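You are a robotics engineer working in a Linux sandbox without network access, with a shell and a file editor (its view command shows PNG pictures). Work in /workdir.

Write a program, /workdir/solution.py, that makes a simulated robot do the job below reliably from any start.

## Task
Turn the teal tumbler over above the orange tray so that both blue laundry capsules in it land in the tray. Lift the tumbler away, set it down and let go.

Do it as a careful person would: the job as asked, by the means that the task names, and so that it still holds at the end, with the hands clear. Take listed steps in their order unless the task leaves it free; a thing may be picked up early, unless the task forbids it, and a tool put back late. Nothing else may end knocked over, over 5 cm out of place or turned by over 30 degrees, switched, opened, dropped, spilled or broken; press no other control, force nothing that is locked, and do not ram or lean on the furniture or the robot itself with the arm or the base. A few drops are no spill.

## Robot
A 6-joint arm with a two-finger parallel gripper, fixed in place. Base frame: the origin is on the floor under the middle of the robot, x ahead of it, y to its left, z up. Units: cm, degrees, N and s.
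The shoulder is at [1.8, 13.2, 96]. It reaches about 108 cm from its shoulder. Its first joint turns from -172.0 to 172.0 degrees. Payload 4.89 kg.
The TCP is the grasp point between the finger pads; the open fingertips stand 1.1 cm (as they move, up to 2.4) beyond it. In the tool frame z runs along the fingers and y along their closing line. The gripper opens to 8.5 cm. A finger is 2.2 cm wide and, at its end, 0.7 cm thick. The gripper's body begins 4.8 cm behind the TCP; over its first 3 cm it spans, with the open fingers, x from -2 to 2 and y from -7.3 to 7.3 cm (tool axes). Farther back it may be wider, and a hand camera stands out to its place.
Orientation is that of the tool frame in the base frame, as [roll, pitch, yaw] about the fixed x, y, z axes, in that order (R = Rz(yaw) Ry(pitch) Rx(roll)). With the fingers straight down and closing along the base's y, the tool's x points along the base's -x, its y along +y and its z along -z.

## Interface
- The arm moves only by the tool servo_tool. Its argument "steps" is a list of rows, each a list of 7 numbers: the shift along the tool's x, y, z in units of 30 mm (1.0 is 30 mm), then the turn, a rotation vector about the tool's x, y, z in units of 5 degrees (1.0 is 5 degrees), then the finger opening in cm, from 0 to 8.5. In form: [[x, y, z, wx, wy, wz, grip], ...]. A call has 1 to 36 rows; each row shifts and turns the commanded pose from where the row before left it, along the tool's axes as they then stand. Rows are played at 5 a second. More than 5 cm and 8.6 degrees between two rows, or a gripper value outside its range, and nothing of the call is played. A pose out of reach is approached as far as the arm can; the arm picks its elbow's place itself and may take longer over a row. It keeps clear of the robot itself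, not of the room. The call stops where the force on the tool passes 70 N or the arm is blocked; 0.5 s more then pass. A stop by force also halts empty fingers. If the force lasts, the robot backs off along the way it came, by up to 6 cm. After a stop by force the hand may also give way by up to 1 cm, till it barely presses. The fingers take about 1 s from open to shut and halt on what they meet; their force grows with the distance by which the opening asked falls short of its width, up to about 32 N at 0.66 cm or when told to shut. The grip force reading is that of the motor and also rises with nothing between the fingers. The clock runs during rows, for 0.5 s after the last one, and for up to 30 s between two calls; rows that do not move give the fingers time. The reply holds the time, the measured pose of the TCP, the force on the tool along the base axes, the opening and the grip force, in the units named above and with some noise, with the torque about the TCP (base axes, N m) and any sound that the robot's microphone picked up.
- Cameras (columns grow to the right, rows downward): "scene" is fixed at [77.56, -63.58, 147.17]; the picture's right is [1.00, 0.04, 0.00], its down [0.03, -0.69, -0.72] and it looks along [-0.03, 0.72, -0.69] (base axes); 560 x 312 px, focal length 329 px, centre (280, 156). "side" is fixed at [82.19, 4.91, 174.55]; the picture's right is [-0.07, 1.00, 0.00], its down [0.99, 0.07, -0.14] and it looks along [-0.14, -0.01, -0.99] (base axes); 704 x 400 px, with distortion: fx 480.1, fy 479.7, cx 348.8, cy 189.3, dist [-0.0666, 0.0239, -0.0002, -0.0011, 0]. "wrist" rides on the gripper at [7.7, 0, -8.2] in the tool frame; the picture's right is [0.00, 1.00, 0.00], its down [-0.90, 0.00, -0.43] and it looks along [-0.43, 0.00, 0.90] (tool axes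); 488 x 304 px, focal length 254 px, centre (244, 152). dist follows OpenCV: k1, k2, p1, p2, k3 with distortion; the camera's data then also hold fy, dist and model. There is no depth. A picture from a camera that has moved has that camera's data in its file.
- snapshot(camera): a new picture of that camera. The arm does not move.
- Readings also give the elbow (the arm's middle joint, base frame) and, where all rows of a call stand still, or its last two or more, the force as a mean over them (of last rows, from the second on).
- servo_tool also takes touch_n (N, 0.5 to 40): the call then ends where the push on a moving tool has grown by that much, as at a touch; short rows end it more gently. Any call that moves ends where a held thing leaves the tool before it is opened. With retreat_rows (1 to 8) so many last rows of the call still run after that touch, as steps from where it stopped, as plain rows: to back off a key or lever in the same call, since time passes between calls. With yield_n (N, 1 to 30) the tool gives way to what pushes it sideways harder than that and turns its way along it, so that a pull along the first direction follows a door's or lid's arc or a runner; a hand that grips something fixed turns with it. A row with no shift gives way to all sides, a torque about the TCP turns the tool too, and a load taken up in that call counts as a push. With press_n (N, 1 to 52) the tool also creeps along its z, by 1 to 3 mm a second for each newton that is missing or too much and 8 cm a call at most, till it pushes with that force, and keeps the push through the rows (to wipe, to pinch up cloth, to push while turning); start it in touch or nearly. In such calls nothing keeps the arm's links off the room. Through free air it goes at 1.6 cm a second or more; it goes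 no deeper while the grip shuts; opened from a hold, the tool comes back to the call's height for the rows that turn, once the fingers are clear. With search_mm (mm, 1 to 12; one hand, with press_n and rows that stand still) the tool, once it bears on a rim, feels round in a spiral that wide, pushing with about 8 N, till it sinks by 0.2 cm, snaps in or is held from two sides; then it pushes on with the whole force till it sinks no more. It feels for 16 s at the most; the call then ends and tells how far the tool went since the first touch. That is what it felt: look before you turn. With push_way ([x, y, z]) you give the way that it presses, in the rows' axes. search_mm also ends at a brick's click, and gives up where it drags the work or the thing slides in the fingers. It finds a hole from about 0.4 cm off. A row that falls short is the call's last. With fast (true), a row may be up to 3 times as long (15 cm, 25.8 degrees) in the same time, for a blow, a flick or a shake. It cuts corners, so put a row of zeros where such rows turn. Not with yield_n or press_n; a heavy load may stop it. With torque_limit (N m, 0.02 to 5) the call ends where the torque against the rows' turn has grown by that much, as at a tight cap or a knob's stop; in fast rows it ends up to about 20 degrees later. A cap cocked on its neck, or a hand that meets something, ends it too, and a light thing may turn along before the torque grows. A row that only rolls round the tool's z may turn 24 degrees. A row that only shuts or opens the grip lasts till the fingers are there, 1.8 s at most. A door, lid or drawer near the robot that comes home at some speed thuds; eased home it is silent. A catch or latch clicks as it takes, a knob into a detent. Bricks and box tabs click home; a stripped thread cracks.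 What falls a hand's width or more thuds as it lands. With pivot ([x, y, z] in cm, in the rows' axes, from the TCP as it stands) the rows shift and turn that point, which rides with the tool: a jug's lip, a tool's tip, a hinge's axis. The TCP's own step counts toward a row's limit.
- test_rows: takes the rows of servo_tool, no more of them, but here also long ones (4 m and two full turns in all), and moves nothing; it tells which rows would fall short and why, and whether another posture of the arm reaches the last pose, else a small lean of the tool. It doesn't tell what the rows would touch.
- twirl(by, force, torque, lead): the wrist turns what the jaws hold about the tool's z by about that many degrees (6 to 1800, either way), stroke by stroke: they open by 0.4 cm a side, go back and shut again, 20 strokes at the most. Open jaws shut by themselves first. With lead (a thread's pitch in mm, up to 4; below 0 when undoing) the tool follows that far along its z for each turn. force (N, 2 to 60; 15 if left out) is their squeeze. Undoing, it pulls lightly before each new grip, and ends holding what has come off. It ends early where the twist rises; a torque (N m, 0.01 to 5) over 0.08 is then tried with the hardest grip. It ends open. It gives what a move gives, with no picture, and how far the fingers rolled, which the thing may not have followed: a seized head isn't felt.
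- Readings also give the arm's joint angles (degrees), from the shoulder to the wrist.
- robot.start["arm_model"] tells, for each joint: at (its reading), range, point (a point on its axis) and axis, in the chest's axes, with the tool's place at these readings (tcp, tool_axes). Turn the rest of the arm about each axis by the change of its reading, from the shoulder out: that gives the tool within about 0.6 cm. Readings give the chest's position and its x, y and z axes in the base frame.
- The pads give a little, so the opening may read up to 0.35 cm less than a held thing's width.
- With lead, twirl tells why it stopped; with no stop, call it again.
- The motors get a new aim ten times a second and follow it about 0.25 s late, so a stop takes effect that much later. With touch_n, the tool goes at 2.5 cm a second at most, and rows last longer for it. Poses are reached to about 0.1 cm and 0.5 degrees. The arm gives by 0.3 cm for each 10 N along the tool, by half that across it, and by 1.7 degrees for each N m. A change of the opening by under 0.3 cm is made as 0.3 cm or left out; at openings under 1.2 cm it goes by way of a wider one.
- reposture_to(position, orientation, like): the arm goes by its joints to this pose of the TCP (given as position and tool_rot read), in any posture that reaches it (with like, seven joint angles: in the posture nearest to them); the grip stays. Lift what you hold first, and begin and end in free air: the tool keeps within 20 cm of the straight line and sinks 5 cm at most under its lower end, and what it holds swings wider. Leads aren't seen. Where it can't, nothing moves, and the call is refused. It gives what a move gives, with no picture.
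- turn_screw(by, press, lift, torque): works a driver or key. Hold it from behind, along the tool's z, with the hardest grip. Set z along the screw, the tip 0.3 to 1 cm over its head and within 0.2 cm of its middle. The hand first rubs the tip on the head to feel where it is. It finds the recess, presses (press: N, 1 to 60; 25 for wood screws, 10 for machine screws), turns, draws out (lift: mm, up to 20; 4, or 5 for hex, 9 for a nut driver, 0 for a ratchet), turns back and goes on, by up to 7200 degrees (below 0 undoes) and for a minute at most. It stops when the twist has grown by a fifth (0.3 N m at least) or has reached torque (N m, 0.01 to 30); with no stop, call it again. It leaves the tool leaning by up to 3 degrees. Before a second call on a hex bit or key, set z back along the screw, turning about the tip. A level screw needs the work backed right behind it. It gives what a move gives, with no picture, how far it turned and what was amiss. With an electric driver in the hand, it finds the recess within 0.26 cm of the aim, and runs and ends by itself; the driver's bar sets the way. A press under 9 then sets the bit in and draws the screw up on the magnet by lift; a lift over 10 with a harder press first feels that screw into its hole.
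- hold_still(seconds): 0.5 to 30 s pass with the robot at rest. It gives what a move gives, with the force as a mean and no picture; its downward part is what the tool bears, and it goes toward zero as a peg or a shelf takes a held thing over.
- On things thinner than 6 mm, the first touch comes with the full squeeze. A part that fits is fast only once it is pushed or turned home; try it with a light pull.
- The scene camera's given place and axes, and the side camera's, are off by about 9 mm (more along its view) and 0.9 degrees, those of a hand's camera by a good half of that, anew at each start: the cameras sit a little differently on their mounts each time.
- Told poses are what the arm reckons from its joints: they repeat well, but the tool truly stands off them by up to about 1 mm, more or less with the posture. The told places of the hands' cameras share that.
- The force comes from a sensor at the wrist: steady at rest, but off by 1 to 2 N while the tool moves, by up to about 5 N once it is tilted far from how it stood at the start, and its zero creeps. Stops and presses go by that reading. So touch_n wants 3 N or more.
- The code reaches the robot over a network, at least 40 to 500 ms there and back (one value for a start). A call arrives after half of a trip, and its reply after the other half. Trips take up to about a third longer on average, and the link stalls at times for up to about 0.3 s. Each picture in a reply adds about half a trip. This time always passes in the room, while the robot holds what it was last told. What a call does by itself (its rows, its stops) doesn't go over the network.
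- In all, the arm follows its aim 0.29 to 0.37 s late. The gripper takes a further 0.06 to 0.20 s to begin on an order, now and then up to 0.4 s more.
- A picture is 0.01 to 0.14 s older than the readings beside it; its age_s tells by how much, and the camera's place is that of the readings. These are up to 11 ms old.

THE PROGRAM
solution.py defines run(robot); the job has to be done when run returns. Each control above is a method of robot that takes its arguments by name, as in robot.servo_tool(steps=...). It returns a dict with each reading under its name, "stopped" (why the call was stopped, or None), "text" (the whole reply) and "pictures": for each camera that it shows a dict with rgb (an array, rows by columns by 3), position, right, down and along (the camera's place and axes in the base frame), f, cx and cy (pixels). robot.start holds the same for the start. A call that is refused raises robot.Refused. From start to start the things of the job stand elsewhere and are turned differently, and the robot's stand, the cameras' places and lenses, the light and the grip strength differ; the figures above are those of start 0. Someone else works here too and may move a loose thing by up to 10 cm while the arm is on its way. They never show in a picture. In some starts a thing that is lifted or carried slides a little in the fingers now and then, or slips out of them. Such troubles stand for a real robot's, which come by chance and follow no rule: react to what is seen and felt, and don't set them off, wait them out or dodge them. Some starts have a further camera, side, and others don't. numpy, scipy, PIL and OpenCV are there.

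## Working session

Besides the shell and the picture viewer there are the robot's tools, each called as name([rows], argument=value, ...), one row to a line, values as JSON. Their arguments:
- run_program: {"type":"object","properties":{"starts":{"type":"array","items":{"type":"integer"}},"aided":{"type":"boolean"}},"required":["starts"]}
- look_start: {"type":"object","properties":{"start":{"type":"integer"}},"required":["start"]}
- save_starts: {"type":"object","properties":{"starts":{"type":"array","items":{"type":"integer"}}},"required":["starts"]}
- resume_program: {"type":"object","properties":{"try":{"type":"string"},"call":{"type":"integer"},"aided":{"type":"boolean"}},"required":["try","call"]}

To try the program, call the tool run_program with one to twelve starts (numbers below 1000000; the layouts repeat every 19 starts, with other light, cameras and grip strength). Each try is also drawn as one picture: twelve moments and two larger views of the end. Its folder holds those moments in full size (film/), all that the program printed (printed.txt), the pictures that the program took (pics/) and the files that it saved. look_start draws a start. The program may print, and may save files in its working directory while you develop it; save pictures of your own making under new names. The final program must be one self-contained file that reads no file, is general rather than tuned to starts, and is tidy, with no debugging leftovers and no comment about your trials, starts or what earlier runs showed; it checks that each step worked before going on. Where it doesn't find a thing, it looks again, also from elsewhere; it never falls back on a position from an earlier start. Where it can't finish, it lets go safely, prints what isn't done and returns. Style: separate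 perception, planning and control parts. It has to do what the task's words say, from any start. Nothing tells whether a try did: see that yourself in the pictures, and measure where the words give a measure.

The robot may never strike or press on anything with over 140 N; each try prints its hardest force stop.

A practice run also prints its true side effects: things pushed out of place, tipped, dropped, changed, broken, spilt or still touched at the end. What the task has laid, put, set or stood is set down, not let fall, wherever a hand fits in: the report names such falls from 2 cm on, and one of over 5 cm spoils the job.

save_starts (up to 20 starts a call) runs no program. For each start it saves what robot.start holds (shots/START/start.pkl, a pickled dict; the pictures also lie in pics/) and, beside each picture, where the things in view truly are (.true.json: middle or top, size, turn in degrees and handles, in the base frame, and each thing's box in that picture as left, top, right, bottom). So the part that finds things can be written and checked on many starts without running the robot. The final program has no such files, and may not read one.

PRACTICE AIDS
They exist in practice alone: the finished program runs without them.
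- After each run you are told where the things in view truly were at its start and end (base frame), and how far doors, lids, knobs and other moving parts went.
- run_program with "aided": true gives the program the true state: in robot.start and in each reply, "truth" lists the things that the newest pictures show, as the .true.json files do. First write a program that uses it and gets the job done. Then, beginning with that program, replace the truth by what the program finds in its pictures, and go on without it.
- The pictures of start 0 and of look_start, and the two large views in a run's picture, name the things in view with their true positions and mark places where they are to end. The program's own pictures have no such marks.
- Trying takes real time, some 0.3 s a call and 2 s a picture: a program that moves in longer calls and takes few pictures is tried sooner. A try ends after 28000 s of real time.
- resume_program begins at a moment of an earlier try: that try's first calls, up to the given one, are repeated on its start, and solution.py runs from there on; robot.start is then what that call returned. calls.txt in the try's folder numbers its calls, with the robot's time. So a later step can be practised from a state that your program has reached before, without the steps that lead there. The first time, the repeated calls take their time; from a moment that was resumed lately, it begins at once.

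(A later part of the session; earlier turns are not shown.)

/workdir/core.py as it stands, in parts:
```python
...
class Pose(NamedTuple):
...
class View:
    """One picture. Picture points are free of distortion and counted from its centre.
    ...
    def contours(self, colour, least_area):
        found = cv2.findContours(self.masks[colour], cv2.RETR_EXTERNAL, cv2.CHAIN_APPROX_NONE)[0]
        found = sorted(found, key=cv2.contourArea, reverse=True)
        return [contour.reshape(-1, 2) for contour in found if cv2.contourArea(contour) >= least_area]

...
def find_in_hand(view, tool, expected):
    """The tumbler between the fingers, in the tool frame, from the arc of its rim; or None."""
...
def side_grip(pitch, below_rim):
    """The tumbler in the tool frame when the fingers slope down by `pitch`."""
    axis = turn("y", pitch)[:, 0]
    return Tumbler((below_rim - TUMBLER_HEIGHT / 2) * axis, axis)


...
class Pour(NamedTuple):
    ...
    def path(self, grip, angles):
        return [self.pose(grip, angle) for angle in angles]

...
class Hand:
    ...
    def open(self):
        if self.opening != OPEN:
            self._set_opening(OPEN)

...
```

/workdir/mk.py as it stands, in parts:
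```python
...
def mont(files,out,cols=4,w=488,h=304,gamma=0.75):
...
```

View /workdir/z.png

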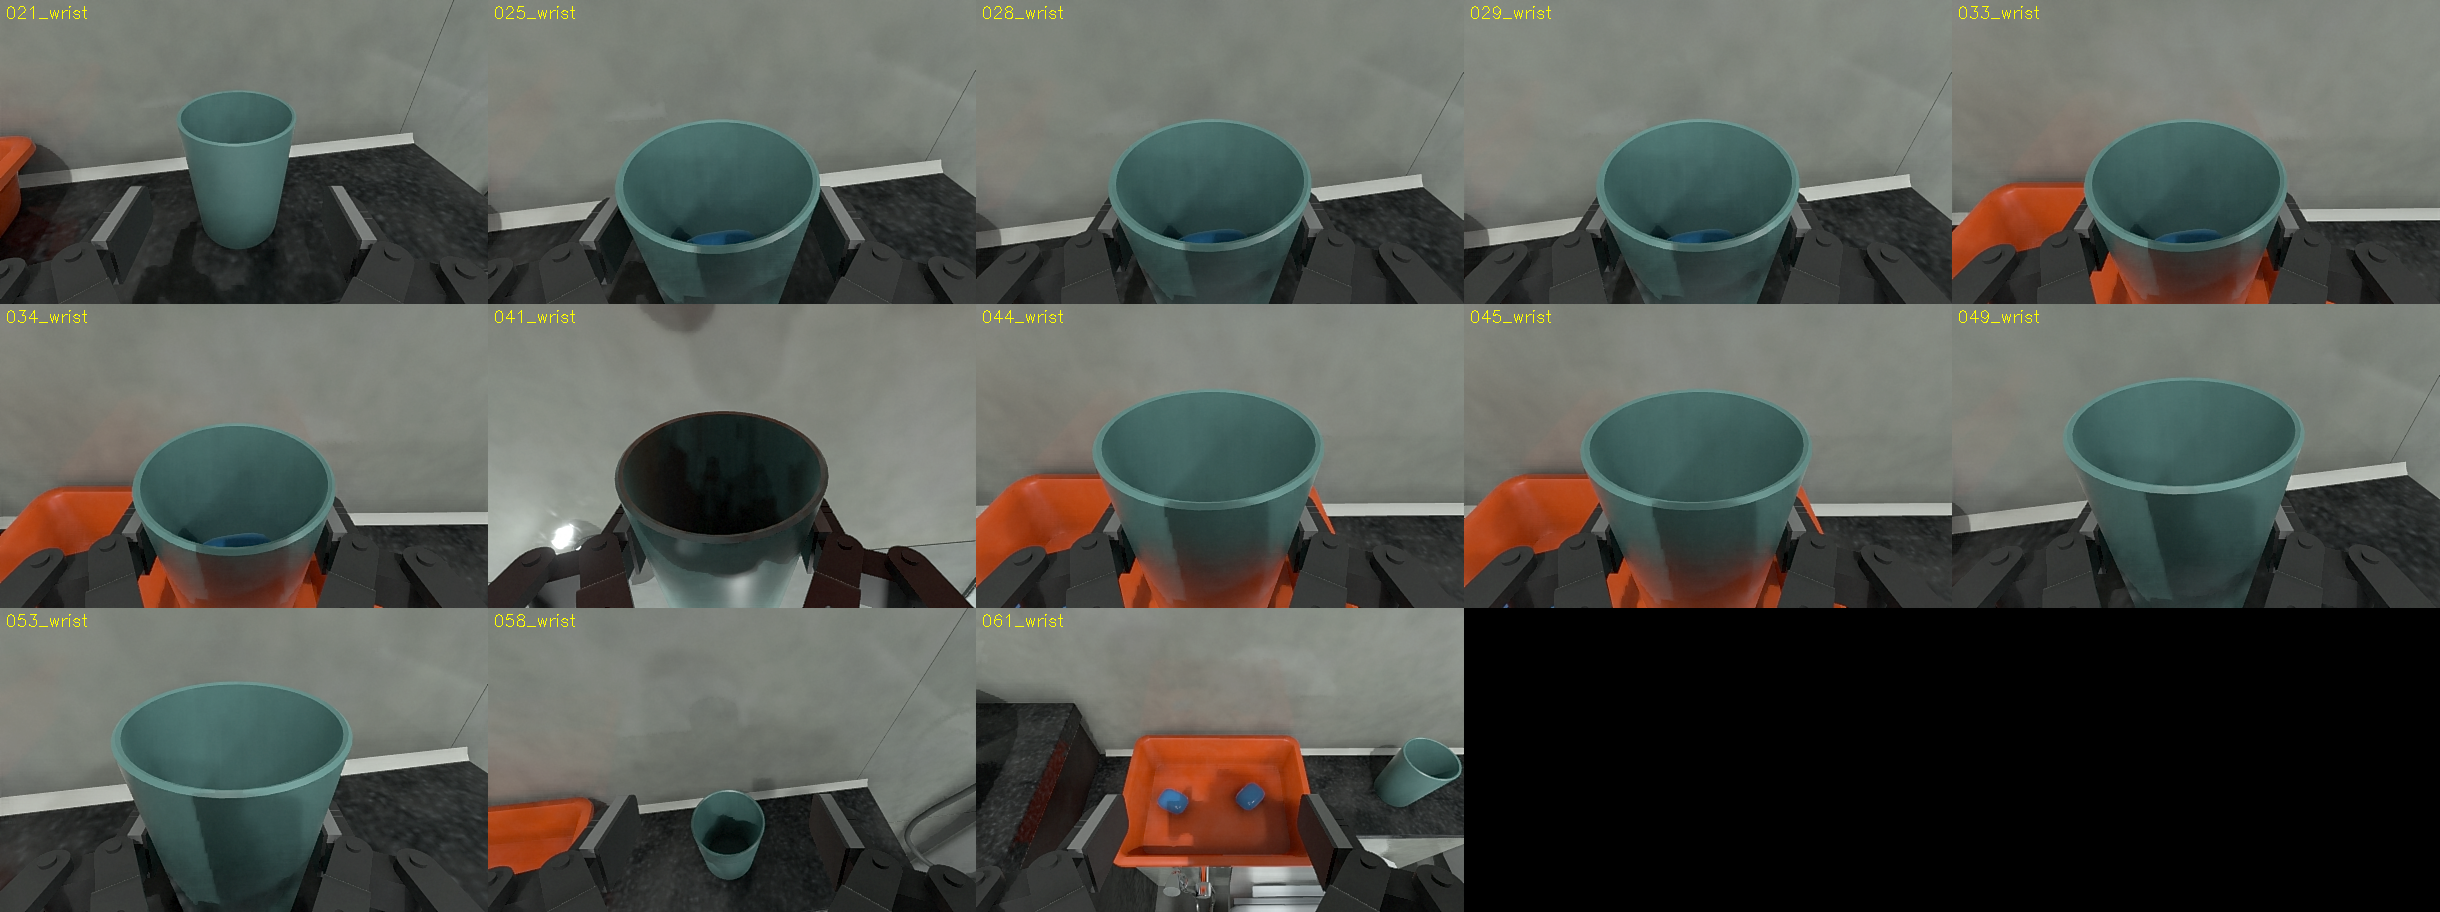

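```bash
cd /workdir; cat > /tmp/t.py <<'E'
import sys,glob,json
sys.path.insert(0,'/workdir')
from core import *; from mk import mont
cam=Pose(np.array([7.7,0,-8.2]),Rotation.from_matrix(np.array([[0,1,0],[-.9,0,-.43],[-.43,0,.9]]).T).as_matrix())
ims=[];sl=[]
for d in sorted(glob.glob('runs/02[01]_start*'),key=lambda s:int(s.split('start')[-1])):
    fs=sorted(glob.glob(d+'/pics/*_wrist.png')); xs=[]; g=side_grip(10,3)
    for f in fs:
        p=json.load(open(f[:-3]+'json')); p=p.get('camera',p) if isinstance(p.get('camera'),dict) else p
        p['rgb']=cv2.imread(f)[...,::-1]; v=View('wrist',p,{})
        c=v.contours('teal',15000)
        if not c: continue
        ax=v.told.axes@cam.axes.T; tool=Pose(v.told.position-ax@cam.position,ax)
        r=find_in_hand(v,tool,g)
        if r is not None: g=r; xs.append(r.centre@r.axis)
    xs=np.array(xs); sl.append(np.abs(xs-xs[0]).max()); print(d[5:],np.round(xs-xs[0],1))
    a,b=[cv2.resize(cv2.imread(f),(320,200)) for f in fs[-2:]]; cv2.putText(a,d.split('start')[-1],(5,18),0,.6,(0,255,255),1); ims.append(np.hstack([a,b]))
print(np.round(sorted(sl),1))
mont(ims,'z.png',3,640,200,0.8)
E
python /tmp/t.py; cmp core.py solution.py && cmp solution.py runs/021_start20861/solution.py && echo same
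```

```text
020_start1007 [0.  0.1 0.1 0.  0.  0.1 0.1 0.6 0.6]
020_start2110 [0.  1.3 1.3 1.3 1.4 1.4 1.5 1.5 1.5 1.5]
020_start3213 [ 0.  -0.  -0.   0.2  0.2  0.2  0.2  0.3  0.3]
020_start4316 [ 0.  -0.  -0.  -0.  -0.   1.7  1.8  2.3  2.3]
020_start5419 [ 0.  -0.  -0.  -0.5 -0.5 -0.5 -0.5 -0.5 -0.5]
020_start6522 [0.  1.3 1.3 1.3 1.3 1.3 1.6 1.6 1.6 1.6]
020_start7625 [ 0.  -0.  -0.   0.   0.   0.   0.   0.1  0.1]
020_start8728 [0.  1.3 1.3 1.3 1.3 1.3 1.2 1.2 1.3 1.3]
020_start9831 [0.  1.4 1.4 1.3 0.8 0.8 2.3 2.3 2.6 2.7]
020_start10934 [0.  1.3 1.3 1.3 1.3 1.3 1.3 1.3 1.3 1.3]
020_start12037 [0.  1.3 1.3 1.3 1.3 1.3 1.3 1.3 1.3 1.3]
020_start13140 [ 0.   1.5  1.5  1.5 -0.2 -0.2  0.3  0.3  0.3  0.3]
021_start14243 [0.  1.4 1.4 1.4 1.3 1.3 1.3 1.3 1.4 1.4]
021_start15346 [ 0.  -0.  -0.  -0.1 -0.1 -0.1 -0.1 -0.  -0. ]
021_start16449 [0.  1.4 1.3 1.3 0.4 0.4 1.  1.  1.1 1.1]
021_start17552 [0.  1.1 1.1 1.1 1.1 1.1 1.1 1.1 1.1 1.1]
021_start18655 [ 0.  -0.  -0.  -0.  -0.1 -0.1 -0.1 -0.  -0. ]
021_start19758 [ 0.  -0.  -0.   0.4  0.4  1.5  1.5  1.8  1.8]
021_start20861 [ 0.  -0.  -0.  -0.1 -0.1 -0.1 -0.1  0.   0. ]
[0.1 0.1 0.1 0.1 0.3 0.5 0.6 1.1 1.3 1.3 1.3 1.4 1.4 1.5 1.5 1.6 1.8 2.3
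 2.7]
same
```

View /workdir/z.png

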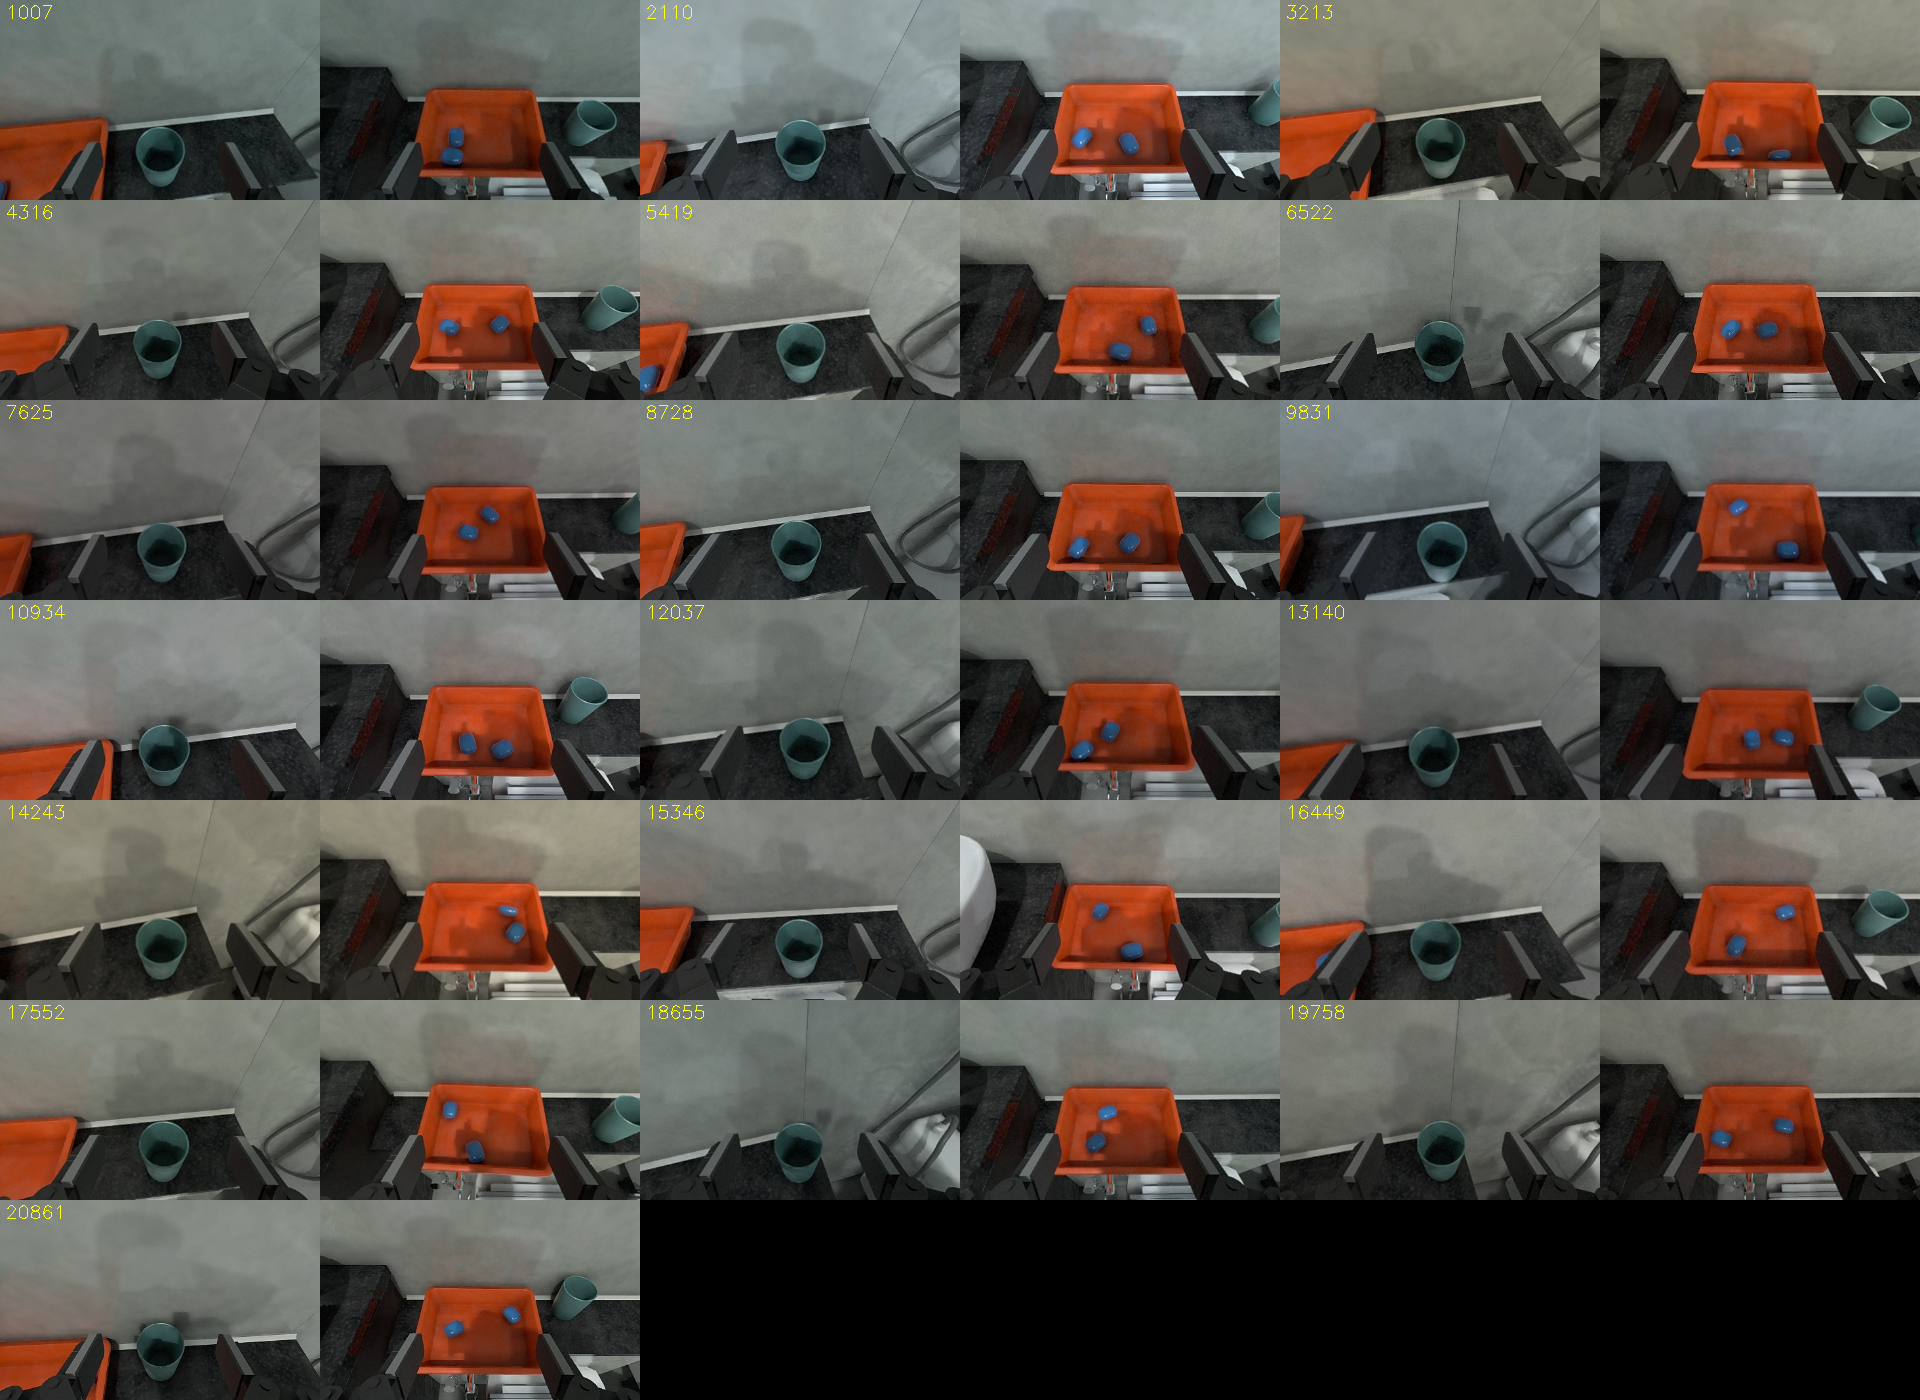

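```bash
cd /workdir; sed -i 's/for f in fs:$/for f in fs[7:]:/; s/print(d\[5:\],np.round(xs-xs\[0\],1))/print(d[5:],os.path.basename(fs[7]),np.round(xs-xs[0],1))/; s/^import sys,glob,json/import sys,glob,json,os/' /tmp/t.py; python /tmp/t.py; md5sum solution.py
```

```text
020_start1007 023_wrist.png [0.  0.1 0.1 0.  0.  0.1 0.1 0.6 0.6]
020_start2110 023_wrist.png [ 0.  -0.  -0.   0.1  0.1  0.1  0.1  0.2  0.2]
020_start3213 023_wrist.png [ 0.  -0.  -0.   0.2  0.2  0.2  0.2  0.3  0.3]
020_start4316 025_wrist.png [ 0.  -0.  -0.  -0.  -0.   1.7  1.8  2.3  2.3]
020_start5419 024_wrist.png [ 0.  -0.  -0.  -0.5 -0.5 -0.5 -0.5 -0.5 -0.5]
020_start6522 024_wrist.png [ 0.  -0.  -0.  -0.  -0.   0.2  0.2  0.3  0.3]
020_start7625 024_wrist.png [ 0.  -0.  -0.   0.   0.   0.   0.   0.1  0.1]
020_start8728 023_wrist.png [ 0. -0. -0. -0. -0. -0. -0. -0. -0.]
020_start9831 023_wrist.png [ 0.   0.  -0.  -0.6 -0.6  0.9  0.9  1.3  1.3]
020_start10934 023_wrist.png [ 0.  -0.  -0.  -0.  -0.  -0.  -0.1 -0.  -0. ]
020_start12037 024_wrist.png [ 0.  -0.  -0.  -0.1 -0.1 -0.1 -0.1 -0.  -0. ]
020_start13140 024_wrist.png [ 0.   0.   0.  -1.6 -1.6 -1.2 -1.2 -1.1 -1.1]
021_start14243 023_wrist.png [ 0. -0. -0. -0. -0. -0. -0. -0. -0.]
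021_start15346 023_wrist.png [ 0.  -0.  -0.  -0.1 -0.1 -0.1 -0.1 -0.  -0. ]
021_start16449 023_wrist.png [ 0.  -0.  -0.  -1.  -1.  -0.4 -0.4 -0.3 -0.3]
021_start17552 023_wrist.png [ 0. -0. -0. -0. -0. -0. -0. -0.  0.]
021_start18655 023_wrist.png [ 0.  -0.  -0.  -0.  -0.1 -0.1 -0.1 -0.  -0. ]
021_start19758 023_wrist.png [ 0.  -0.  -0.   0.4  0.4  1.5  1.5  1.8  1.8]
021_start20861 024_wrist.png [ 0.  -0.  -0.  -0.1 -0.1 -0.1 -0.1  0.   0. ]
[0.  0.  0.  0.1 0.1 0.1 0.1 0.1 0.1 0.2 0.3 0.3 0.5 0.6 1.  1.3 1.6 1.8
 2.3]
30d264ae081de28ccf884f9e0791acae  solution.py
```

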